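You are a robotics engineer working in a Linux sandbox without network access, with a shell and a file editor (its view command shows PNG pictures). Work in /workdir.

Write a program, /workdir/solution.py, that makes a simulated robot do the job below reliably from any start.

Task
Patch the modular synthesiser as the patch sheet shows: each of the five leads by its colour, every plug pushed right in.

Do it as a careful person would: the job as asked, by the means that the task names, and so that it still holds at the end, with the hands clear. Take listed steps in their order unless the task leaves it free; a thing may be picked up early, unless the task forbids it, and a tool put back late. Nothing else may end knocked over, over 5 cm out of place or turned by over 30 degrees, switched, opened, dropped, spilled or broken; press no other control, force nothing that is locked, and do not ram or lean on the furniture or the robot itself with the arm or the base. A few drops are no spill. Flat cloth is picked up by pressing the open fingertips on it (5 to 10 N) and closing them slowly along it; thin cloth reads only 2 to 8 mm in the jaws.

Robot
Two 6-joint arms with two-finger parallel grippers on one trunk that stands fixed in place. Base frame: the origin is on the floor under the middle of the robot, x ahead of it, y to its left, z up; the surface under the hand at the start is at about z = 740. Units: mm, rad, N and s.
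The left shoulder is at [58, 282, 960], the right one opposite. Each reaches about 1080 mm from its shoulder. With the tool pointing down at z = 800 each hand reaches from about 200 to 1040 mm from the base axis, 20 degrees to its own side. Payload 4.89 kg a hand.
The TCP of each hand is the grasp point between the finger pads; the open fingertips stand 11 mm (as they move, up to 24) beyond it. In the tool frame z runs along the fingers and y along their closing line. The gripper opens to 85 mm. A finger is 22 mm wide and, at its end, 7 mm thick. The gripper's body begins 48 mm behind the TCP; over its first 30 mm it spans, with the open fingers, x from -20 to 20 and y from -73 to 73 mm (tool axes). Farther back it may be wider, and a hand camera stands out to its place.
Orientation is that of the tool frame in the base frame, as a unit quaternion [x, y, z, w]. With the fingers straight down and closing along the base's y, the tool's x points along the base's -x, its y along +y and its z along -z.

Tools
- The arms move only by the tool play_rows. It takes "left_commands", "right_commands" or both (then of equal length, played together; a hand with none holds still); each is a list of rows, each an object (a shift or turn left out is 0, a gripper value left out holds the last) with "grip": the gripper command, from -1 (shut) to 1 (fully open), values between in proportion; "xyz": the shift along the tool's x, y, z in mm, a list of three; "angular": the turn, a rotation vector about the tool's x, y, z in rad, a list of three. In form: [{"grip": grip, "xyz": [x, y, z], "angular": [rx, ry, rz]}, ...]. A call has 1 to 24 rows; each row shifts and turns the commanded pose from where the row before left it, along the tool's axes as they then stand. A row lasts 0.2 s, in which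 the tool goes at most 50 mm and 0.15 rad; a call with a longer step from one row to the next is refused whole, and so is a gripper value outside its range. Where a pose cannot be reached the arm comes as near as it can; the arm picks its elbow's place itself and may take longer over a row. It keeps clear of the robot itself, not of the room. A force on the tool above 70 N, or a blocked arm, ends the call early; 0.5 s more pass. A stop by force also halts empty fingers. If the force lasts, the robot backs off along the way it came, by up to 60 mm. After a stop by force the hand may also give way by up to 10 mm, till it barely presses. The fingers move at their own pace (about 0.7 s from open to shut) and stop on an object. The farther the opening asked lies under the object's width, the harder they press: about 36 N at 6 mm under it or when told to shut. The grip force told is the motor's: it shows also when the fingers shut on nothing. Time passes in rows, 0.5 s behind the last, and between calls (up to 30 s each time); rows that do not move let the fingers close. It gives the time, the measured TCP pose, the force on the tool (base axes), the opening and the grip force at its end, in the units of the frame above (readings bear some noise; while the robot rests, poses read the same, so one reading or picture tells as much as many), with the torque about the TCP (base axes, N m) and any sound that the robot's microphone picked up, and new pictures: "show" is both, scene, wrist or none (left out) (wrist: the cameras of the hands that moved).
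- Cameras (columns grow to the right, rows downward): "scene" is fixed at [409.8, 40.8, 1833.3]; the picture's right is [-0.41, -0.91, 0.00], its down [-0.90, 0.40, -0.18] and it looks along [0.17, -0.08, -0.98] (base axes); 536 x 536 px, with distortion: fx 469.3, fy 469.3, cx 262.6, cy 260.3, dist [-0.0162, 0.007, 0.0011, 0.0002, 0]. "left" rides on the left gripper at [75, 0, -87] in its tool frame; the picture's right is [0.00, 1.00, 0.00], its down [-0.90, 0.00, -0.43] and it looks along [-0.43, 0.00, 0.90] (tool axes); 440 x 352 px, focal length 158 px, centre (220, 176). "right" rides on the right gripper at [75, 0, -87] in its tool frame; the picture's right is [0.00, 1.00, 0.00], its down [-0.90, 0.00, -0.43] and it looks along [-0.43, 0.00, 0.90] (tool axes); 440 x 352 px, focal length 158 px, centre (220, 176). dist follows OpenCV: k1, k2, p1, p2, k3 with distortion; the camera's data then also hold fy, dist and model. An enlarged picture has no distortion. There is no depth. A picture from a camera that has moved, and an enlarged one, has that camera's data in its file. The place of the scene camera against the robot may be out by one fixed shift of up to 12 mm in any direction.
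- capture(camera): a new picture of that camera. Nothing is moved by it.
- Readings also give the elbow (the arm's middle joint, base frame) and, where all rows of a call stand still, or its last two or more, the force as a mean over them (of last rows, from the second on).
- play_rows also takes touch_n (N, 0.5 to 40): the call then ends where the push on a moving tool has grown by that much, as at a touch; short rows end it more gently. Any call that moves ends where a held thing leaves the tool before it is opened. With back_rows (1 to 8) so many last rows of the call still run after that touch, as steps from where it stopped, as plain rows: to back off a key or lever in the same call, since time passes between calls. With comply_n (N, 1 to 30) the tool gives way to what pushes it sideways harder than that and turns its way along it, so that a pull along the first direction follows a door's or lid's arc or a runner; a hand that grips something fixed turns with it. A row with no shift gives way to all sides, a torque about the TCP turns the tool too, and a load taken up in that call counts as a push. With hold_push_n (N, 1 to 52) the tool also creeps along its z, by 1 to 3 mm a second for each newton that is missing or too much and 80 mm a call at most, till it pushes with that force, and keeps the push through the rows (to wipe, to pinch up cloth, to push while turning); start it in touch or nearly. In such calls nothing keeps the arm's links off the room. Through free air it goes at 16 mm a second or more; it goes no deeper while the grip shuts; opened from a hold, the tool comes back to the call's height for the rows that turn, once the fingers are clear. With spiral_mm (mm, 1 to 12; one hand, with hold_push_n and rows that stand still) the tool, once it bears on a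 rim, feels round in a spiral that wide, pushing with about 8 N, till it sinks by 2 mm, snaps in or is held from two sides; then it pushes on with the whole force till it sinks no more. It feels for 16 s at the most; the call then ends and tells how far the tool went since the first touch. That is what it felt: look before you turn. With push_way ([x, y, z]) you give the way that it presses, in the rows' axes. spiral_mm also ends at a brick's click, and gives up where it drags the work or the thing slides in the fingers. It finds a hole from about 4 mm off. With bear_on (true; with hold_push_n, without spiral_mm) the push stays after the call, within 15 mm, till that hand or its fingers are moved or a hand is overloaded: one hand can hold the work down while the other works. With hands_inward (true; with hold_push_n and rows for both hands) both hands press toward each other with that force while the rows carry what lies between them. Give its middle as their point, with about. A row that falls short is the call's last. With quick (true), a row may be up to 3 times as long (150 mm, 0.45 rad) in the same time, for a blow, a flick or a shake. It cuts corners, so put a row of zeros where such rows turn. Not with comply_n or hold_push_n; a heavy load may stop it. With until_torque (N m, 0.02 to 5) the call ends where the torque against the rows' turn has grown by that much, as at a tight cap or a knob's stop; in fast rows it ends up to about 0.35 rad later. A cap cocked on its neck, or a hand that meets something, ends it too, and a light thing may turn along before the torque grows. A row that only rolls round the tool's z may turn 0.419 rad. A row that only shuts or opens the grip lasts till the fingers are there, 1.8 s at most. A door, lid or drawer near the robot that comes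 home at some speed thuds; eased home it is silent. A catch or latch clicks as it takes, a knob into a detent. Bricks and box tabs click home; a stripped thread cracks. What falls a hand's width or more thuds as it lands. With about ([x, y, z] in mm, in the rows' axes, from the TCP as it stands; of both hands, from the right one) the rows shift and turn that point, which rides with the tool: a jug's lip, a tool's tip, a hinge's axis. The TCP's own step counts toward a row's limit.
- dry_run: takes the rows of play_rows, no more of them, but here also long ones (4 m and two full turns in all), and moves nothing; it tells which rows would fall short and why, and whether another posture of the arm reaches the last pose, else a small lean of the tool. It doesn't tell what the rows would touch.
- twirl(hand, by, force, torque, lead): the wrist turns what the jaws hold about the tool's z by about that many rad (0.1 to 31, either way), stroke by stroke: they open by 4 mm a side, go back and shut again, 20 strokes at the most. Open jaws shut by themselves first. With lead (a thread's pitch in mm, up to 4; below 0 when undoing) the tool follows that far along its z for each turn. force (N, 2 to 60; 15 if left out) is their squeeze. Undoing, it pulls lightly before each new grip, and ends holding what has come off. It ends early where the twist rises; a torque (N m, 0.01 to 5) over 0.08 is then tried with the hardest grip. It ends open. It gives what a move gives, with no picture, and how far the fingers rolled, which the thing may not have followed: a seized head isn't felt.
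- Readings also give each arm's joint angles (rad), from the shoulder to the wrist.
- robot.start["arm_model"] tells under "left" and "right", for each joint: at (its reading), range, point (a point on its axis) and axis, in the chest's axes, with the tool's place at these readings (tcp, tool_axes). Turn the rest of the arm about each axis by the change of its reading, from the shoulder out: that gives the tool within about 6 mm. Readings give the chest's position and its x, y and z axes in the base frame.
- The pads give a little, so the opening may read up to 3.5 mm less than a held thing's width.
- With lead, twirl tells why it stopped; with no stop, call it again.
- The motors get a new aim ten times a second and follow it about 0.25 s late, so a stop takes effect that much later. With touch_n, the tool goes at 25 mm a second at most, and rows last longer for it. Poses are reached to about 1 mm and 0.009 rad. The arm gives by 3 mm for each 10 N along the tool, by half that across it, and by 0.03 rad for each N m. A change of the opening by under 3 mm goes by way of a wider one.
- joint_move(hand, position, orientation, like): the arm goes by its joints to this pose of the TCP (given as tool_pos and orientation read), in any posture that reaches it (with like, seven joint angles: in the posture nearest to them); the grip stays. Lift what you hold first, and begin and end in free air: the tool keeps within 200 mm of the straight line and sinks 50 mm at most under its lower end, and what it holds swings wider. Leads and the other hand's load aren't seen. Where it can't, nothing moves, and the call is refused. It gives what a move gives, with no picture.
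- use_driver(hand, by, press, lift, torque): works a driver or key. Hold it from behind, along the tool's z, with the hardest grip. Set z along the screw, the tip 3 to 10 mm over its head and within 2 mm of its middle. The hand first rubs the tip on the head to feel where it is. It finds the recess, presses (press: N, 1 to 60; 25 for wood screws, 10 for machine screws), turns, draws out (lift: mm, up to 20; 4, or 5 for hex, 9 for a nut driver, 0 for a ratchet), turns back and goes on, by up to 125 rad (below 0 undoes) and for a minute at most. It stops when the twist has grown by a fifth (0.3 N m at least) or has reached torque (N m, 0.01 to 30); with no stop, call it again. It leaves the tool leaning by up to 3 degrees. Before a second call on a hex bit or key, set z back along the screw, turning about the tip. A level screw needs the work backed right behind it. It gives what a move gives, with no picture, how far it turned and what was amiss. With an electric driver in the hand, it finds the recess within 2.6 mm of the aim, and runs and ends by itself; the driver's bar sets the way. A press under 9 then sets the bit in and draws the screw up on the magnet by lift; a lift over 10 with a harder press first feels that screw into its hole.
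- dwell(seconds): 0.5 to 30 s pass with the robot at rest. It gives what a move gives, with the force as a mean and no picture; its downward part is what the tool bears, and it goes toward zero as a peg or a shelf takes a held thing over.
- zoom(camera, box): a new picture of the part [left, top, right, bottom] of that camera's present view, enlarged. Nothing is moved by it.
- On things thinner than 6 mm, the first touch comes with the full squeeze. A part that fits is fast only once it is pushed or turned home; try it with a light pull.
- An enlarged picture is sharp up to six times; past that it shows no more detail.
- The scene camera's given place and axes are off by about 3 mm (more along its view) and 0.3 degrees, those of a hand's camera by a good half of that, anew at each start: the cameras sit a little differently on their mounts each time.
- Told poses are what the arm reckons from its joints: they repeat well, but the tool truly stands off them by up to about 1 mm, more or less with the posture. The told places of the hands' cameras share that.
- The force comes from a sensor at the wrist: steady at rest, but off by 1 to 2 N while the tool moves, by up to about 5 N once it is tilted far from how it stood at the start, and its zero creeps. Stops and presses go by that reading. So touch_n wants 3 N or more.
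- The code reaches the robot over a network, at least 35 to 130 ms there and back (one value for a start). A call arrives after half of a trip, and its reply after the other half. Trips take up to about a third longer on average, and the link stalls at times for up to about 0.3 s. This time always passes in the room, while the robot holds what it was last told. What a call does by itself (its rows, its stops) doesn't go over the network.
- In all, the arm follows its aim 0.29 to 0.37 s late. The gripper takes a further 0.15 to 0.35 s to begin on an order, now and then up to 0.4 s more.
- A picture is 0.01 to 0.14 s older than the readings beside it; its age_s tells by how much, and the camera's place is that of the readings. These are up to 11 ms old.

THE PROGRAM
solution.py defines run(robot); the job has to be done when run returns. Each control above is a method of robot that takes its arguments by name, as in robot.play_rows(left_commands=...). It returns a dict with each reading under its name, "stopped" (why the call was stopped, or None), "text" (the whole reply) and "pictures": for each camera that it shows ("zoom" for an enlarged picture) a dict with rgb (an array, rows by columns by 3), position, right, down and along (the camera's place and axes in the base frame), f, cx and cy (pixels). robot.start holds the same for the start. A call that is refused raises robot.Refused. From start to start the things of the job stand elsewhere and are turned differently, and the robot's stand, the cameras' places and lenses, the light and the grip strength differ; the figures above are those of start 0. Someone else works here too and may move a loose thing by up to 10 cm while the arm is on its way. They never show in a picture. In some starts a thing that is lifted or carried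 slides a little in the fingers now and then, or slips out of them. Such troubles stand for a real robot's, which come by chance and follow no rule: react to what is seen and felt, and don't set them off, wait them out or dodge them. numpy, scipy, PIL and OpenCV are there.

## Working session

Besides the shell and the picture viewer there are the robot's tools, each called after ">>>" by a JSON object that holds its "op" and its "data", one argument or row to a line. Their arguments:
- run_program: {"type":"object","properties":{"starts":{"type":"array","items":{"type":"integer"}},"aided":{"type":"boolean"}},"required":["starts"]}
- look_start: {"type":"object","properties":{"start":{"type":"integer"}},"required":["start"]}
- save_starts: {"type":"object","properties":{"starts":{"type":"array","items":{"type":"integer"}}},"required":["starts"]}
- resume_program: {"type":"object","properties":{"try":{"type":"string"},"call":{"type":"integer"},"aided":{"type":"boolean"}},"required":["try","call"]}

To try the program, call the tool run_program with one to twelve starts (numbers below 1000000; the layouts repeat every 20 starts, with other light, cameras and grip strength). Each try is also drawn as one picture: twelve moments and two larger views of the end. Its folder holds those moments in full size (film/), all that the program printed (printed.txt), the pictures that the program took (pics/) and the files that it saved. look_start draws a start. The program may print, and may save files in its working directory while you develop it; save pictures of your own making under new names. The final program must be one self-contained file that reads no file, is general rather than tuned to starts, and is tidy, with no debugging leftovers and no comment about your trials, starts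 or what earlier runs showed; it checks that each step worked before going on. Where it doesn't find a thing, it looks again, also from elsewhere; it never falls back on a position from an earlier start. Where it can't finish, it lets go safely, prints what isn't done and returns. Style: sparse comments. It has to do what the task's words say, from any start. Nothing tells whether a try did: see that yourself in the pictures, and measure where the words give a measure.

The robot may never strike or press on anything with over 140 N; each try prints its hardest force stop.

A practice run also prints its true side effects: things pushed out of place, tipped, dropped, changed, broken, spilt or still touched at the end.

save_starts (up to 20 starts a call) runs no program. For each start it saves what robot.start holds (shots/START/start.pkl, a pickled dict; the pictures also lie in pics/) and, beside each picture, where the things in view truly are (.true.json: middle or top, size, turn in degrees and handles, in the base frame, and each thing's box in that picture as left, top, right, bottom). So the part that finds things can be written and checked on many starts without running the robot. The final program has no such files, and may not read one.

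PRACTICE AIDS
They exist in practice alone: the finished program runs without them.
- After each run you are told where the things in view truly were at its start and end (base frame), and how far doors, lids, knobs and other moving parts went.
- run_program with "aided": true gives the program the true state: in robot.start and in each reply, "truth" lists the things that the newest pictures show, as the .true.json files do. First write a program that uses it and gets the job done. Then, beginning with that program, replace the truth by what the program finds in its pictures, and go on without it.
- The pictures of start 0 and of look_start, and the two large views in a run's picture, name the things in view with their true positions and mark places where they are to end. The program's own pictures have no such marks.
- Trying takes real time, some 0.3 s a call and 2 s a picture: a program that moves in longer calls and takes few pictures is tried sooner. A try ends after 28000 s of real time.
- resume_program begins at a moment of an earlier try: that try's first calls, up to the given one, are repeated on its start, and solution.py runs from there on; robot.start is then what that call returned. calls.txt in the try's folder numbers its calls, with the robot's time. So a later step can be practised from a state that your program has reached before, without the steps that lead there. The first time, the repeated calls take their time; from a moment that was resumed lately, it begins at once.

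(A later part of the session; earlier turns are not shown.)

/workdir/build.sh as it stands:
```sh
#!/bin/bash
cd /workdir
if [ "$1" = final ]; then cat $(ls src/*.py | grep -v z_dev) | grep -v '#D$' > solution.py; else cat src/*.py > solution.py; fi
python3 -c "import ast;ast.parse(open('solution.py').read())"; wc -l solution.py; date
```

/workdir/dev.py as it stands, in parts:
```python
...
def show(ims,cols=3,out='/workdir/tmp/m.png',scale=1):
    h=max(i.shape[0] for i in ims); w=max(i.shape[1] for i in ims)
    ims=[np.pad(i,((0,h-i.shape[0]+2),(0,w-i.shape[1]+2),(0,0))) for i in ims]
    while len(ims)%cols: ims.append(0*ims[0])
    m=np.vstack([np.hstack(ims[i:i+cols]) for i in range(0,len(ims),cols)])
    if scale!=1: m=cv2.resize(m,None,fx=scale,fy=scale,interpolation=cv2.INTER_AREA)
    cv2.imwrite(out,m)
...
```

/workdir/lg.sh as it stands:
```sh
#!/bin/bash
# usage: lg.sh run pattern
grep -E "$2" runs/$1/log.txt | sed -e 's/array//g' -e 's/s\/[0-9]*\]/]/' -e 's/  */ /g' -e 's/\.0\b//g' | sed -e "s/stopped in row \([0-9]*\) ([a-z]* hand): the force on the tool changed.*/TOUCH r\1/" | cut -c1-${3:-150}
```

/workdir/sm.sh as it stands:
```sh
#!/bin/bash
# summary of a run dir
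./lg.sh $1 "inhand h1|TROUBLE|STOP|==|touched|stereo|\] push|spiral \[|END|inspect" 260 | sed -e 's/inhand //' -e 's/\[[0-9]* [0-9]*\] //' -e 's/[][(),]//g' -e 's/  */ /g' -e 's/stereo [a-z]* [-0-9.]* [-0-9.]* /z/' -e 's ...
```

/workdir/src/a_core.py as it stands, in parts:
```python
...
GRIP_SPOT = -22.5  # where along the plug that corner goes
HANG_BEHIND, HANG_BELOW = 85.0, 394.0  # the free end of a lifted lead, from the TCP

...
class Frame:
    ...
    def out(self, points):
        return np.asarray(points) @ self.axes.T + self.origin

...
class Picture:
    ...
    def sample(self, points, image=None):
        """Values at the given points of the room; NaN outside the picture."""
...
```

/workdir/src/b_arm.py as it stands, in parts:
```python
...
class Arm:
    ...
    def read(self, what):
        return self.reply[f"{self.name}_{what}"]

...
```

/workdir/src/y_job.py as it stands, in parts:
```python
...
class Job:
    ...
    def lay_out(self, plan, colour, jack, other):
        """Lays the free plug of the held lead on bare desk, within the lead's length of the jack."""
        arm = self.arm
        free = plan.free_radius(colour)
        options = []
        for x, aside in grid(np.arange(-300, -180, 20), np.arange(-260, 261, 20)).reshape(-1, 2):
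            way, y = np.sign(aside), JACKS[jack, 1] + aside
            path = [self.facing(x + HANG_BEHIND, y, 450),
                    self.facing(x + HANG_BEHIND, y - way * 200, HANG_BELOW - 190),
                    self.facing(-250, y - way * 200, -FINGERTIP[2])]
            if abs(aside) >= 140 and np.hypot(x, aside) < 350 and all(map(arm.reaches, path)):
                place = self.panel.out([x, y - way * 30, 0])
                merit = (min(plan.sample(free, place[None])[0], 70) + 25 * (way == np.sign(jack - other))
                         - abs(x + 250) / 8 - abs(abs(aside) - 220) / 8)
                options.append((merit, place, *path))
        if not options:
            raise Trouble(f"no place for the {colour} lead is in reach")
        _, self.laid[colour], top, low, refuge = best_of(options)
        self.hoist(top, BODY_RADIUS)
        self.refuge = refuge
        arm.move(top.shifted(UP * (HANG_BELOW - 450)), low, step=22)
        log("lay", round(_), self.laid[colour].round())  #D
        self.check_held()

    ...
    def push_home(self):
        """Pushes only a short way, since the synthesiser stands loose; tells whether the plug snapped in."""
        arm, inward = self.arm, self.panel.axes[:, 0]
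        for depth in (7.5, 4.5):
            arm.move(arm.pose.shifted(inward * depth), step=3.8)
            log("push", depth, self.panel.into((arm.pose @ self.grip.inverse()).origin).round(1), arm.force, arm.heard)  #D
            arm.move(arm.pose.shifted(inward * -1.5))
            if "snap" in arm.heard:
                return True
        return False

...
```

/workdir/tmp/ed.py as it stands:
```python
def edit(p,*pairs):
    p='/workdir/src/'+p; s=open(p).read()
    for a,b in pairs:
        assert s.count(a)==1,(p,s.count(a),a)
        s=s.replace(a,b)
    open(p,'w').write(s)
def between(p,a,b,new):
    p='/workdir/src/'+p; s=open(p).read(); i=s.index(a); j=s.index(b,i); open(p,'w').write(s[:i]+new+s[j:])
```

```bash
cd /workdir && python3 - <<'E'
exec(open('tmp/ed.py').read())
edit('a_core.py',("85.0, 394.0","60.0, 394.0"))
edit('y_job.py',("place = self.panel.out([x, y - way * 30, 0])","place = self.panel.out([x + 15, y - way * 55, 0])"),
("min(plan.sample(free, place[None])[0], 70)","min(plan.sample(free, place[None])[0], 85)"),
("for depth in (7.5, 4.5):","for depth in (8.5, 4.5):"),("step=3.8","step=4.5"),("inward * -1.5","inward * -2"))
E
./build.sh
```

```text
1207 solution.py
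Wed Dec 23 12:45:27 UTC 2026
```

>>> {"op": "run_program", "data": {
  "starts": [22,27,29,31,32,35,37,38],
  "aided": true
}}

```text
start 22: the program ran to its end; ended at 494 s after 427 calls; force stops 0; side effects: none; picture: runs/015_start22/film.png
truly, at the start (base frame, mm): yellow patch lead middle [509.0, -189.0, 742.0]; yellow patch plug middle [623.0, -198.0, 745.0], turned 76.0 degrees; yellow patch plug middle [613.0, -235.0, 745.0], turned 76.0 degrees; green patch lead middle [720.0, 318.0, 742.0]; green patch plug middle [821.0, 347.0, 745.0], turned 113.0 degrees; green patch plug middle [836.0, 312.0, 745.0], turned 113.0 degrees; blue patch lead middle [733.0, -371.0, 742.0]; blue patch plug middle [846.0, -360.0, 745.0], turned 86.0 degrees; blue patch plug middle [843.0, -398.0, 745.0], turned 86.0 degrees; red patch lead middle [606.0, 237.0, 742.0]; red patch plug middle [703.0, 297.0, 745.0], turned 111.0 degrees; red patch plug middle [717.0, 262.0, 745.0], turned 112.0 degrees; white patch lead middle [725.0, -292.0, 742.0]; modular synthesiser middle [732.0, 30.0, 812.0], turned -88.0 degrees; patch sheet middle [927.0, 57.0, 873.0], turned -91.0 degrees; white fader cap middle [650.0, 512.0, 747.0], turned -86.0 degrees
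truly, at the end (base frame, mm): yellow patch lead middle [564.0, 168.0, 763.0]; yellow patch plug middle [670.0, 135.0, 782.0], turned 92.0 degrees; yellow patch plug middle [668.0, 196.0, 782.0], turned 92.0 degrees; green patch lead middle [572.0, 97.0, 769.0]; green patch plug middle [672.0, 74.0, 782.0], turned 92.0 degrees; green patch plug middle [669.0, 166.0, 782.0], turned -88.0 degrees; blue patch lead middle [569.0, 34.0, 762.0]; blue patch plug middle [671.0, 105.0, 782.0], turned 92.0 degrees; blue patch plug middle [675.0, -47.0, 782.0], turned 91.0 degrees; red patch lead middle [567.0, 16.0, 760.0]; red patch plug middle [673.0, 14.0, 782.0], turned 91.0 degrees; red patch plug middle [672.0, 44.0, 782.0], turned 92.0 degrees; white patch lead middle [570.0, -53.0, 763.0]; white patch plug middle [676.0, -78.0, 782.0], turned 92.0 degrees; white patch plug middle [674.0, -17.0, 782.0], turned 92.0 degrees; red mixer knob middle [540.0, 565.0, 749.0], turned -156.0 degrees
All five leads are patched.

start 27: the program ran to its end; ended at 485 s after 434 calls; force stops 0; side effects: none; picture: runs/015_start27/film.png
truly, at the start (base frame, mm): yellow patch lead middle [535.0, -256.0, 742.0]; yellow patch plug middle [649.0, -247.0, 745.0], turned 85.0 degrees; yellow patch plug middle [645.0, -285.0, 745.0], turned 85.0 degrees; green patch lead middle [612.0, 375.0, 742.0]; green patch plug middle [713.0, 322.0, 745.0], turned 53.0 degrees; green patch plug middle [690.0, 292.0, 745.0], turned 53.0 degrees; blue patch lead middle [656.0, -459.0, 742.0]; blue patch plug middle [753.0, -400.0, 745.0], turned 111.0 degrees; blue patch plug middle [767.0, -436.0, 745.0], turned 111.0 degrees; red patch lead middle [646.0,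 231.0, 742.0]; red patch plug middle [759.0, 225.0, 745.0], turned 77.0 degrees; white patch lead middle [574.0, -324.0, 742.0]; white patch plug middle [686.0, -348.0, 745.0], turned 68.0 degrees; white patch plug middle [672.0, -383.0, 745.0], turned 68.0 degrees; modular synthesiser middle [636.0, -15.0, 812.0], turned -91.0 degrees
truly, at the end (base frame, mm): yellow patch lead middle [473.0, 130.0, 769.0]; green patch lead middle [471.0, 77.0, 759.0]; green patch plug middle [580.0, 123.0, 782.0], turned 89.0 degrees; green patch plug middle [578.0, 32.0, 782.0], turned 89.0 degrees; blue patch lead middle [472.0, -10.0, 763.0]; blue patch plug middle [578.0, 62.0, 782.0], turned 89.0 degrees; blue patch plug middle [575.0, -90.0, 782.0], turned 88.0 degrees; red patch lead middle [468.0, -7.0, 770.0]; red patch plug middle [576.0, -29.0, 782.0], turned -91.0 degrees; white patch lead middle [469.0, -89.0, 766.0]; white patch plug middle [576.0, -60.0, 782.0], turned 89.0 degrees; red mixer knob middle [490.0, 515.0, 749.0], turned -156.0 degrees; mixer middle [575.0, 730.0, 770.0], turned -90.0 degrees; walnut side panel middle [575.0, 567.0, 767.0], turned -89.0 degrees
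Trying again: the left arm was stopped: out of reach.
All five leads are patched.

start 29: the program ran to its end; ended at 1406 s after 1525 calls; force stops 0; side effects: none; picture: runs/015_start29/film.png
truly, at the start (base frame, mm): yellow patch lead middle [570.0, -215.0, 742.0]; yellow patch plug middle [657.0, -141.0, 745.0], turned 121.0 degrees; yellow patch plug middle [676.0, -173.0, 745.0], turned 121.0 degrees; green patch lead middle [726.0, 420.0, 742.0]; green patch plug middle [839.0, 429.0, 745.0], turned 85.0 degrees; green patch plug middle [836.0, 391.0, 745.0], turned 85.0 degrees; blue patch lead middle [646.0, -358.0, 742.0]; blue patch plug middle [756.0, -325.0, 745.0], turned 97.0 degrees; blue patch plug middle [760.0, -363.0, 745.0], turned 97.0 degrees; red patch lead middle [772.0, 273.0, 742.0]; red patch plug middle [857.0, 348.0, 745.0], turned 121.0 degrees; red patch plug middle [877.0, 315.0, 745.0], turned 122.0 degrees; white patch lead middle [698.0, -287.0, 742.0]; white patch plug middle [792.0, -222.0, 745.0], turned 115.0 degrees; white patch plug middle [808.0, -257.0, 745.0], turned 115.0 degrees; modular synthesiser middle [778.0, 79.0, 812.0], turned -91.0 degrees
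truly, at the end (base frame, mm): yellow patch lead middle [642.0, 240.0, 763.0]; yellow patch plug middle [743.0, 194.0, 783.0], turned 84.0 degrees; yellow patch plug middle [748.0, 255.0, 783.0], turned 85.0 degrees; green patch lead middle [634.0, 186.0, 759.0]; green patch plug middle [745.0, 225.0, 783.0], turned 85.0 degrees; green patch plug middle [738.0, 134.0, 783.0], turned 85.0 degrees; blue patch lead middle [642.0, 70.0, 769.0]; blue patch plug middle [725.0, 12.0, 783.0], turned 90.0 degrees; blue patch plug middle [740.0, 164.0, 783.0], turned -95.0 degrees; red patch lead middle [819.0, 286.0, 751.0]; red patch plug middle [860.0, 359.0, 747.0], turned -107.0 degrees; red patch plug middle [879.0, 315.0, 745.0], turned 121.0 degrees; white patch lead middle [618.0, 23.0, 760.0]; white patch plug middle [729.0, 42.0, 782.0], turned 85.0 degrees; white patch plug middle [723.0, -18.0, 782.0], turned 85.0 degrees
Trying again: the left arm was stopped: out of reach.
Trying again: the synthesiser has been moved.
Trying again: the right arm was stopped: out of reach.
Trying again: the right arm was stopped: out of reach.
Trying again: the right arm was stopped: out of reach.
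Trying again: the right arm was stopped: out of reach.
Trying again: the right arm was stopped: out of reach.
Trying again: the right arm was stopped: out of reach.
Trying again: the right arm was stopped: out of reach.
Trying again: the right arm was stopped: out of reach.
Trying again: the right arm was stopped: out of reach.
Trying again: the right arm was stopped: out of reach.
Trying again: the right arm was stopped: out of reach.
Trying again: the right arm was stopped: out of reach.
Trying again: the right arm was stopped: out of reach.
Trying again: the right arm was stopped: out of reach.
Trying again: the right arm was stopped: out of reach.
Trying again: the right arm was stopped: out of reach.
Trying again: the right arm was stopped: out of reach.
Trying again: the right arm was stopped: out of reach.
Trying again: the right arm was stopped: out of reach.
Trying again: the right arm was stopped: out of reach.
Trying again: the right arm was stopped: out of reach.
Trying again: the right arm was stopped: out of reach.
Trying again: the right arm was stopped: out of reach.
Trying again: the right arm was stopped: out of reach.
Trying again: the right arm was stopped: out of reach.
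Trying again: the right arm was stopped: out of reach.
Trying again: the right arm was stopped: out of reach.
Trying again: the right arm was stopped: out of reach.
Trying again: the right arm was stopped: out of reach.
Trying again: the right arm was stopped: out of reach.
Trying again: the right arm was stopped: out of reach.
Trying again: the right arm was stopped: out of reach.
Trying again: the right arm was stopped: out of reach.
Trying again: the right arm was stopped: out of reach.
Trying again: the right arm was stopped: out of reach.
Not patched: red.

start 31: the program ran to its end; ended at 535 s after 473 calls; force stops 0; side effects: none; picture: runs/015_start31/film.png
truly, at the start (base frame, mm): yellow patch lead middle [513.0, -95.0, 742.0]; yellow patch plug middle [625.0, -77.0, 745.0], turned 89.0 degrees; yellow patch plug middle [625.0, -115.0, 745.0], turned 89.0 degrees; green patch lead middle [471.0, 394.0, 742.0]; green patch plug middle [581.0, 369.0, 745.0], turned 67.0 degrees; green patch plug middle [567.0, 333.0, 745.0], turned 67.0 degrees; blue patch lead middle [709.0, -301.0, 742.0]; red patch lead middle [666.0, 230.0, 743.0]; red patch plug middle [764.0, 288.0, 745.0], turned 111.0 degrees; red patch plug middle [778.0, 253.0, 745.0], turned 111.0 degrees; white patch lead middle [723.0, -220.0, 742.0]; modular synthesiser middle [725.0, 19.0, 812.0], turned -90.0 degrees
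truly, at the end (base frame, mm): yellow patch lead middle [515.0, 128.0, 762.0]; yellow patch plug middle [620.0, 169.0, 782.0], turned 97.0 degrees; yellow patch plug middle [628.0, 109.0, 782.0], turned 97.0 degrees; green patch lead middle [523.0, 76.0, 761.0]; green patch plug middle [624.0, 138.0, 782.0], turned 98.0 degrees; green patch plug middle [636.0, 48.0, 782.0], turned 98.0 degrees; blue patch lead middle [544.0, -15.0, 767.0]; blue patch plug middle [653.0, -73.0, 782.0], turned -82.0 degrees; blue patch plug middle [632.0, 78.0, 782.0], turned 98.0 degrees; red patch lead middle [539.0, -23.0, 758.0]; red patch plug middle [641.0, 18.0, 782.0], turned 98.0 degrees; red patch plug middle [644.0, -13.0, 782.0], turned 98.0 degrees; white patch lead middle [547.0, -86.0, 769.0]; white patch plug middle [657.0, -103.0, 782.0], turned -82.0 degrees; white patch plug middle [649.0, -43.0, 782.0], turned 98.0 degrees; red mixer knob middle [540.0, 565.0, 749.0], turned -156.0 degrees
Trying again: the synthesiser has been moved.
All five leads are patched.

start 32: the program ran to its end; ended at 431 s after 365 calls; force stops 0; side effects: none; picture: runs/015_start32/film.png
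truly, at the start (base frame, mm): yellow patch lead middle [497.0, -68.0, 742.0]; yellow patch plug middle [608.0, -93.0, 745.0], turned 67.0 degrees; yellow patch plug middle [593.0, -128.0, 745.0], turned 67.0 degrees; green patch lead middle [509.0, 460.0, 742.0]; green patch plug middle [623.0, 453.0, 745.0], turned 77.0 degrees; green patch plug middle [614.0, 416.0, 745.0], turned 77.0 degrees; blue patch lead middle [597.0, -281.0, 742.0]; blue patch plug middle [706.0, -316.0, 745.0], turned 63.0 degrees; blue patch plug middle [688.0, -350.0, 745.0], turned 63.0 degrees; red patch lead middle [714.0, 351.0, 742.0]; red patch plug middle [828.0, 352.0, 745.0], turned 81.0 degrees; red patch plug middle [822.0, 315.0, 745.0], turned 81.0 degrees; white patch lead middle [749.0, -180.0, 742.0]; modular synthesiser middle [724.0, 80.0, 812.0], turned -90.0 degrees
truly, at the end (base frame, mm): yellow patch lead middle [556.0, 217.0, 769.0]; yellow patch plug middle [664.0, 187.0, 782.0], turned 90.0 degrees; yellow patch plug middle [664.0, 247.0, 782.0], turned -90.0 degrees; green patch lead middle [555.0, 169.0, 761.0]; green patch plug middle [664.0, 217.0, 782.0], turned 90.0 degrees; green patch plug middle [664.0, 126.0, 782.0], turned 90.0 degrees; blue patch lead middle [563.0, 75.0, 770.0]; blue patch plug middle [664.0, 4.0, 782.0], turned -90.0 degrees; blue patch plug middle [664.0, 156.0, 782.0], turned 90.0 degrees; red patch lead middle [555.0, 76.0, 767.0]; red patch plug middle [664.0, 65.0, 782.0], turned 90.0 degrees; red patch plug middle [664.0, 95.0, 782.0], turned -90.0 degrees; white patch lead middle [557.0, 4.0, 768.0]; white patch plug middle [664.0, -27.0, 782.0], turned -88.0 degrees; white patch plug middle [664.0, 34.0, 782.0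], turned 90.0 degrees; red mixer knob middle [540.0, 615.0, 749.0], turned -156.0 degrees
All five leads are patched.

start 35: the program ran to its end; ended at 441 s after 406 calls; force stops 0; side effects: none; picture: runs/015_start35/film.png
truly, at the start (base frame, mm): yellow patch lead middle [514.0, -284.0, 742.0]; yellow patch plug middle [623.0, -252.0, 745.0], turned 97.0 degrees; yellow patch plug middle [628.0, -290.0, 745.0], turned 97.0 degrees; green patch lead middle [539.0, 358.0, 742.0]; green patch plug middle [653.0, 353.0, 745.0], turned 78.0 degrees; green patch plug middle [645.0, 316.0, 745.0], turned 78.0 degrees; blue patch lead middle [647.0, -387.0, 742.0]; red patch lead middle [552.0, 206.0, 742.0]; red patch plug middle [659.0, 245.0, 745.0], turned 100.0 degrees; red patch plug middle [666.0, 208.0, 745.0], turned 100.0 degrees; white patch lead middle [459.0, -387.0, 742.0]; white patch plug middle [547.0, -316.0, 745.0], turned 120.0 degrees; white patch plug middle [566.0, -349.0, 745.0], turned 120.0 degrees; modular synthesiser middle [694.0, -30.0, 812.0], turned -90.0 degrees; red mixer knob middle [545.0, 462.0, 749.0], turned -112.0 degrees; blue mixer knob middle [490.0, 462.0, 749.0], turned -147.0 degrees
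truly, at the end (base frame, mm): yellow patch lead middle [527.0, 110.0, 767.0]; yellow patch plug middle [634.0, 77.0, 782.0], turned -89.0 degrees; yellow patch plug middle [634.0, 138.0, 782.0], turned 90.0 degrees; green patch lead middle [527.0, 58.0, 759.0]; green patch plug middle [634.0, 107.0, 782.0], turned 90.0 degrees; green patch plug middle [635.0, 16.0, 782.0], turned 90.0 degrees; blue patch lead middle [543.0, -35.0, 769.0]; blue patch plug middle [635.0, 46.0, 782.0], turned 90.0 degrees; blue patch plug middle [634.0, -106.0, 782.0], turned -91.0 degrees; red patch lead middle [523.0, -25.0, 771.0]; red patch plug middle [634.0, -15.0, 782.0], turned 89.0 degrees; red patch plug middle [634.0, -45.0, 782.0], turned 90.0 degrees; white patch lead middle [529.0, -105.0, 764.0]; white patch plug middle [634.0, -137.0, 782.0], turned 90.0 degrees; white patch plug middle [634.0, -76.0, 782.0], turned 90.0 degrees; red mixer knob middle [490.0, 515.0, 749.0], turned -156.0 degrees
Trying again: the left arm was stopped: out of reach.
All five leads are patched.

start 37: the program ran to its end; ended at 395 s after 366 calls; force stops 0; side effects: none; picture: runs/015_start37/film.png
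truly, at the start (base frame, mm): yellow patch lead middle [759.0, -284.0, 742.0]; yellow patch plug middle [872.0, -268.0, 745.0], turned 88.0 degrees; yellow patch plug middle [871.0, -306.0, 745.0], turned 88.0 degrees; green patch lead middle [779.0, 368.0, 742.0]; green patch plug middle [890.0, 343.0, 745.0], turned 68.0 degrees; green patch plug middle [876.0, 308.0, 745.0], turned 68.0 degrees; blue patch lead middle [611.0, -446.0, 742.0]; blue patch plug middle [722.0, -418.0, 745.0], turned 95.0 degrees; blue patch plug middle [725.0, -456.0, 745.0], turned 95.0 degrees; red patch lead middle [594.0, 212.0, 742.0]; red patch plug middle [701.0, 252.0, 745.0], turned 101.0 degrees; red patch plug middle [708.0, 214.0, 745.0], turned 101.0 degrees; white patch lead middle [692.0, -346.0, 742.0]; white patch plug middle [804.0, -327.0, 745.0], turned 90.0 degrees; white patch plug middle [804.0, -365.0, 745.0], turned 90.0 degrees; modular synthesiser middle [749.0, -21.0, 812.0], turned -94.0 degrees
truly, at the end (base frame, mm): yellow patch lead middle [591.0, 129.0, 768.0]; yellow patch plug middle [697.0, 89.0, 782.0], turned -95.0 degrees; yellow patch plug middle [701.0, 150.0, 782.0], turned 86.0 degrees; green patch lead middle [588.0, 78.0, 760.0]; green patch plug middle [699.0, 120.0, 782.0], turned 86.0 degrees; green patch plug middle [693.0, 28.0, 782.0], turned 86.0 degrees; blue patch lead middle [584.0, -8.0, 769.0]; blue patch plug middle [695.0, 59.0, 782.0], turned 86.0 degrees; blue patch plug middle [685.0, -93.0, 782.0], turned 86.0 degrees; red patch lead middle [583.0, -16.0, 764.0]; red patch plug middle [689.0, -33.0, 782.0], turned 86.0 degrees; red patch plug middle [691.0, -2.0, 782.0], turned -98.0 degrees; white patch lead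 middle [579.0, -86.0, 766.0]; white patch plug middle [683.0, -124.0, 782.0], turned -92.0 degrees; white patch plug middle [687.0, -63.0, 782.0], turned 86.0 degrees
All five leads are patched.

start 38: the program ran to its end; ended at 469 s after 411 calls; force stops 0; side effects: none; picture: runs/015_start38/film.png
truly, at the start (base frame, mm): yellow patch lead middle [580.0, -177.0, 742.0]; yellow patch plug middle [694.0, -189.0, 745.0], turned 75.0 degrees; yellow patch plug middle [683.0, -225.0, 745.0], turned 75.0 degrees; green patch lead middle [537.0, 388.0, 742.0]; green patch plug middle [647.0, 360.0, 745.0], turned 66.0 degrees; green patch plug middle [632.0, 325.0, 745.0], turned 66.0 degrees; blue patch lead middle [721.0, -334.0, 742.0]; blue patch plug middle [834.0, -327.0, 745.0], turned 84.0 degrees; blue patch plug middle [830.0, -365.0, 745.0], turned 84.0 degrees; red patch lead middle [625.0, 279.0, 742.0]; red patch plug middle [736.0, 305.0, 745.0], turned 93.0 degrees; red patch plug middle [738.0, 267.0, 745.0], turned 93.0 degrees; white patch lead middle [712.0, -217.0, 744.0]; modular synthesiser middle [744.0, 38.0, 812.0], turned -92.0 degrees
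truly, at the end (base frame, mm): yellow patch lead middle [587.0, 181.0, 762.0]; yellow patch plug middle [690.0, 208.0, 782.0], turned -92.0 degrees; yellow patch plug middle [689.0, 147.0, 782.0], turned -92.0 degrees; green patch lead middle [584.0, 137.0, 766.0]; green patch plug middle [686.0, 86.0, 782.0], turned 88.0 degrees; green patch plug middle [689.0, 177.0, 782.0], turned -93.0 degrees; blue patch lead middle [582.0, 39.0, 773.0]; blue patch plug middle [682.0, -36.0, 782.0], turned -92.0 degrees; blue patch plug middle [687.0, 116.0, 782.0], turned 88.0 degrees; red patch lead middle [576.0, 41.0, 763.0]; red patch plug middle [684.0, 25.0, 782.0], turned -92.0 degrees; red patch plug middle [685.0, 56.0, 782.0], turned -92.0 degrees; white patch lead middle [577.0, -31.0, 771.0]; white patch plug middle [681.0, -66.0, 782.0], turned -93.0 degrees; white patch plug middle [683.0, -5.0, 782.0], turned 88.0 degrees
All five leads are patched.
```

```bash
cd /workdir; for s in 29 31; do echo "#### $s"; ./lg.sh 015_start$s "." 170 | grep -vE "keep|close |touch_n" | awk '/== finish green/{g=1} g&&/plug red/{f=1} f{print} /has been moved/{exit}' | head -48; done; for s in 27 35; do ./lg.sh 015_start$s " \. |==" 260 | grep -B3 "out of reach"; done
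```

```text
#### 29
[92 94] plug red [878.6 315.4 745. ] 31 [0.93 0.88 0.59 0.88]
[92 94] plug red [858.5 347.9 745. ] 31 [0.94 0.85 0.62 0.84]
[92 94] hold left [868. 309. 740.] room 29.5 clear -38 turn 35 True 0
[92 94] hold left [848. 341. 740.] room 29.5 clear -30 turn 32 True 0
[92 94] == begin red False -3.9 [834. 331. 744.] -148
[93 101] . l 22 [836.5 332.3 836.2] -148 F [0.2 0.1 1.9] gap 20.1 
[94 102] . l 2 [837.4 332.9 788.2] -148 F [ 0.9 -0.1 1.6] gap 10.6 
[96 106] touch height -0.1 rise 0
[97 108] . l 1 [836.2 332.9 766.6] -148 F [0.6 0. 2.4] gap 2.3 
[98 109] . l 3 [835.7 332.2 835.5] -148 F [-1.1 -0.8 -0.4] gap 2.3 
[99 110] . l 24 [834.3 332. 952.3] -148 F [-2. -1.7 -6.8] gap 2.3 ['left hand out of reach, approached as far as the arm can: row 4 (row 4: joint 3 at its end (1 is at th
[99 110] !! TROUBLE the left arm was stopped: out of reach
[100 112] . l 5 [836.6 334.1 839.5] -148 F [ 1. -0.3 2.4] gap 2.3 
[102 117] . l 1 [836.9 332.2 770.3] -148 F [ 0.6 -0.2 1.8] gap 10.3 
[103 119] . l 3 [864.3 349.8 830.8] -148 F [ 0.8 -0.2 1.6] gap 10.3 
[104 124] . l 23 [ 677.3 283. 1222.9] -1 F [ 0. -0.5 0.1] gap 85.1 
[116 124] plug red [862. 359.7 745. ] 37 [0.9 0.75 0.78 0.88]
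[116 124] hold left [852. 352. 740.] room 29.5 clear -30 turn 38 True 0
[117 129] . l 8 [380.5 250.3 989.6] 0 F [ 0.2 -0.2 0.3] gap 85.1 
[118 132] . l 10 [ 330.4 660.3 1121.3] 20 F [-0.2 -0.6 -0.3] gap 85.1 
[119 134] . r 8 [ 380.5 -250.4 989.2] 0 F [0. 0.1 0.4] gap 85.1 
[120 137] . r 10 [ 663.2 -118.8 1221.7] -1 F [-0.5 0.3 0.3] gap 85.1 
[132 137] plug yellow [ 675.7 -173.7 745. ] 31 [0.94 0.9 0.8 0.98]
[132 137] plug yellow [ 656.4 -140.9 745. ] 31 [0.94 0.92 0.76 0.92]
[132 137] hold right [ 665. -180. 740.] room 29.5 clear 61 turn 26 True 0
[132 137] hold right [ 646. -147. 740.] room 29.5 clear 58 turn 22 True 0
[132 137] plug blue [ 760.8 -364. 745. ] 7 [0.96 0.92 0.73 0.93]
[132 137] plug blue [ 755.8 -326.1 745. ] 8 [0.96 0.96 0.68 0.9 ]
[132 137] hold right [ 748. -366. 740.] room 29.5 clear 176 turn 17 True 0
[132 137] hold right [ 743. -328. 740.] room 29.5 clear 147 turn 14 True 0
[132 137] plug white [ 807.9 -257.3 745. ] 25 [0.94 0.9 0.91 0.98]
[132 137] plug white [ 791.9 -222.8 745. ] 25 [0.91 0.86 0.95 0.99]
[132 137] hold right [ 797. -263. 740.] room 29.5 clear 70 turn 28 True 0
[132 137] hold right [ 781. -228. 740.] room 29.5 clear 61 turn 25 True 0
[132 137] == begin blue True 8.5 [ 743. -328. 740.] 8
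[133 143] . r 10 [ 733.6 -273. 837.1] 7 F [-0.6 0.6 -0.2] gap 40.3 
[135 145] . r 4 [ 748.6 -382.4 836.8] 8 F [-0.4 1.3 -0.2] gap 40.3 
[136 145] stereo blue [ 763.8 -324.4 745.4] pitch 0.2 [(([ 2.2, 0.4, -0.4]), 0, 0)]
[137 146] . r 3 [ 738.6 -327.3 788.7] 7 F [-0.8 0.3 -0.1] gap 17.5 
[139 150] touch height -0.5 rise -0.1
[140 151] . r 1 [ 739.2 -327.7 766.2] 7 F [-0.7 0.5 0.2] gap 9.9 
[141 151] inhand h0 [(([ 1.8, -0.4, 0.4]), 0, 90)]
[142 153] . r 3 [ 739.1 -327.9 836.4] 7 F [-0.7 0.6 -0.3] gap 9.9 
[143 156] . r 14 [ 681.7 -189.9 1191.5] -1 F [-0.4 0.5 0.1] gap 9.9 
[144 159] . r 9 [ 527.1 -60.2 1190.9] -1 F [ 0.1 0.1 -0.4] gap 9.9 
[145 163] . r 16 [530.1 141.2 944.7] -1 F [-0.9 0.6 0.2] gap 9.9 
[145 163] lay 109 [482. -4. 741.]
[146 165] . r 5 [620.7 158.2 909.1] -1 F [-0.7 0.4 -0.4] gap 9.9 
#### 31
[90 89] plug red [777.3 253.8 745. ] 21 [0.98 0.96 0.69 0.91]
[90 89] plug red [764. 289.4 745. ] 21 [0.95 0.87 0.83 0.97]
[90 89] hold left [766. 249. 740.] room 29.5 clear -36 turn 29 True 0
[90 89] hold left [752. 285. 740.] room 29.5 clear -7 turn 25 True 0
[90 89] == begin red False 0.5 [602. 188. 744.] -18
[91 95] . l 9 [598.2 187.3 837. ] -18 F [-0.5 -0.9 0.6] gap 19.8 
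[92 96] . l 2 [599.4 188.8 788.6] -18 F [-0.6 -1. -0.1] gap 11.2 
[94 100] touch height -0.1 rise 0
[95 101] . l 1 [599. 188.6 766.6] -18 F [-0.9 -1.1 0.2] gap 2.9 
[96 102] . l 3 [599.8 190.1 833. ] -18 F [ 4. 0.3 -9.1] gap 2.9 
[97 106] . l 12 [ 539.4 189.8 1193.9] 0 F [-0.6 -0.8 -0.6] gap 2.9 
[98 108] . l 9 [ 433.7 337.9 1191.3] 0 F [-0.5 -0.6 0. ] gap 2.9 
[99 113] . l 21 [437.6 1.4 774.3] 0 F [ 0. -0.1 0.4] gap 2.9 
[100 115] . l 1 [437.6 1.6 774.2] 0 F [-0.5 -0.1 -0.1] gap 10.9 
[101 116] . l 3 [401.9 1. 835.1] 0 F [-0.2 -0.7 -0.9] gap 10.9 
[102 119] . l 13 [ 674. 278.6 1221.8] 0 F [-0.3 0.2 -0.1] gap 84.8 
[114 119] plug yellow [623.8 -78.6 745. ] -1 [0.94 0.96 0.74 0.97]
[114 119] plug yellow [ 623. -116.8 745. ] -1 [0.9 0.94 0.78 0.97]
[114 119] hold left [611. -78. 740.] room 29.5 clear 34 turn 36 True 0
[114 119] hold left [ 611. -116. 740.] room 29.5 clear 35 turn 39 True 0
[114 119] plug red [484.3 176.6 745. ] 54 [0.96 0.91 0.9 0.99]
[114 119] plug red [447.9 194.5 745. ] 79 [0.9 0.91 0.79 0.99]
[114 119] hold left [477. 166. 740.] room 29.5 clear 141 turn 84 True 0
[114 119] hold left [445. 182. 740.] room 29.5 clear 153 turn 108 True 0
[114 119] == begin red True 7.6 [477. 166. 740.] 54
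[115 126] . l 12 [430.5 196.4 836.3] 54 F [0.7 0.2 1.4] gap 39.7 
[117 127] . l 4 [520.6 132.6 836.5] 54 F [-0.1 0.7 0.7] gap 39.7 
[118 127] stereo red [492.2 185.1 746.2] pitch -0.5 [(([ 0.4, -0.5, -1.2]), 0, 0)]
[119 129] . l 3 [477.4 165.6 788.8] 54 F [0. 0.1 0.5] gap 16.6 
[121 132] touch height -0.1 rise 0.2
[122 134] . l 1 [477.9 164.3 766.7] 54 F [0.3 0.2 0.9] gap 9.6 
[123 134] inhand h0 [(([0.9, 0. , 0.2]), 0, 90)]
[124 135] . l 3 [477.8 164.4 837.1] 54 F [0. 0.5 0.1] gap 9.6 
[125 139] . l 15 [ 453.6 165.9 1190.3] 0 F [-0.8 -1. -0.9] gap 9.6 
[126 141] . l 4 [ 474.8 203.9 1191. ] 0 F [-0.9 -1.1 -0.8] gap 9.6 
[127 144] . l 16 [474.9 3.5 944.4] 0 F [-0.1 -0.8 -0.5] gap 9.6 
[127 144] lay 84 [430. 149. 741.]
[128 146] . l 5 [564.6 3.7 909.9] 0 F [-1.2 -0.8 -0.4] gap 9.6 
[129 146] front 0.35
[129 146] !! TROUBLE the synthesiser has been moved
[98 103] . l 9 [ 351. 110.8 1190.4] -1 F [0.8 0.7 0.1] gap 2.9 
[99 108] . l 21 [ 343.3 -230.3 776.3] -1 F [0. 1.2 0.8] gap 2.9 
[100 110] . l 1 [ 343.1 -230.2 776.2] -1 F [0.5 0.5 0.5] gap 10.8 
[101 110] . l 3 [ 343.1 -230.2 776.2] -1 F [0.5 0.7 0.6] gap 10.8 ['left hand out of reach, approached as far as the arm can: row 1 (row 1: the arm would meet the other arm; short by 23 mm and 0 rad)']
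[98 105] . l 5 [ 404.9 89.1 1190.3] 0 F [-0.2 0. 0.3] gap 3.1 
[99 110] . l 21 [ 403.3 -250.6 775.7] 0 F [ 0.4 -0.1 -0.2] gap 3.1 
[100 111] . l 1 [ 403.2 -250.5 775.6] 0 F [ 0.1 -0.4 -0.2] gap 11.2 
[101 112] . l 3 [ 376.7 -250.9 822.6] 0 F [ 0.3 0. -0.3] gap 11.2 ['left hand out of reach, approached as far as the arm can: row 3 (row 3: the arm would meet the other arm; short by 16 mm and 0 rad)']
```

```bash
cd /workdir && ./lg.sh 015_start29 " \. |==|TROUBLE" 330 | grep -m2 -B3 "right hand out of reach" | cut -c1-330; ./lg.sh 015_start29 "left hand out of" 330; cat > tmp/v2.py <<'E'
exec(open('dev.py').read())
ims=[]
for r,n in (('015_start29',0),('015_start29',3),('015_start31',0),('015_start27',0),('015_start35',0),('012_start5',0)):
    f=sorted(glob.glob(f'runs/{r}/k*_plan.jpg'))[n]; ims.append(np.clip(cv2.imread(f)[60:480,130:540]*1.5,0,255).astype(np.uint8))
show(ims,3,scale=0.9)
E
python3 tmp/v2.py
```

```text
[386 443] . l 9 [380.7 251. 988.5] 0 F [-0.5 -0.2 -0.3] gap 85.1 
[387 446] . l 10 [ 329.4 659.8 1120.3] 20 F [-0.2 -0.6 -0.8] gap 85.1 
[388 448] . r 8 [ 380.9 -251.3 989.9] 0 F [-0.7 0.1 0.1] gap 85.1 
[389 451] . r 15 [ 642.1 120.3 1168.6] -4 F [-1.2 -0.3 0.3] gap 85.1 ['right hand out of reach, approached as far as the arm can: row 11 (row 11: joint 3 at its end (1 is at the shoulder); short by 10 mm and 0 rad)']
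--
[419 471] . l 9 [380.4 250.1 989.4] 0 F [-0.3 -0.5 -0.4] gap 85.1 
[420 474] . l 10 [ 328.8 660.7 1119.2] 20 F [ 0. -0.1 -0.2] gap 85.1 
[421 476] . r 8 [ 381.1 -250.8 987.3] 0 F [-0.7 0.2 0.3] gap 85.1 
[422 479] . r 15 [ 643.2 118.3 1169.9] -4 F [-1. -0.2 0.2] gap 85.1 ['right hand out of reach, approached as far as the arm can: row 11 (row 11: joint 3 at its end (1 is at the shoulder); short by 10 mm and 0 rad)']
[99 110] . l 24 [834.3 332. 952.3] -148 F [-2. -1.7 -6.8] gap 2.3 ['left hand out of reach, approached as far as the arm can: row 4 (row 4: joint 3 at its end (1 is at the shoulder); short by 12 mm and 0 rad)']
```

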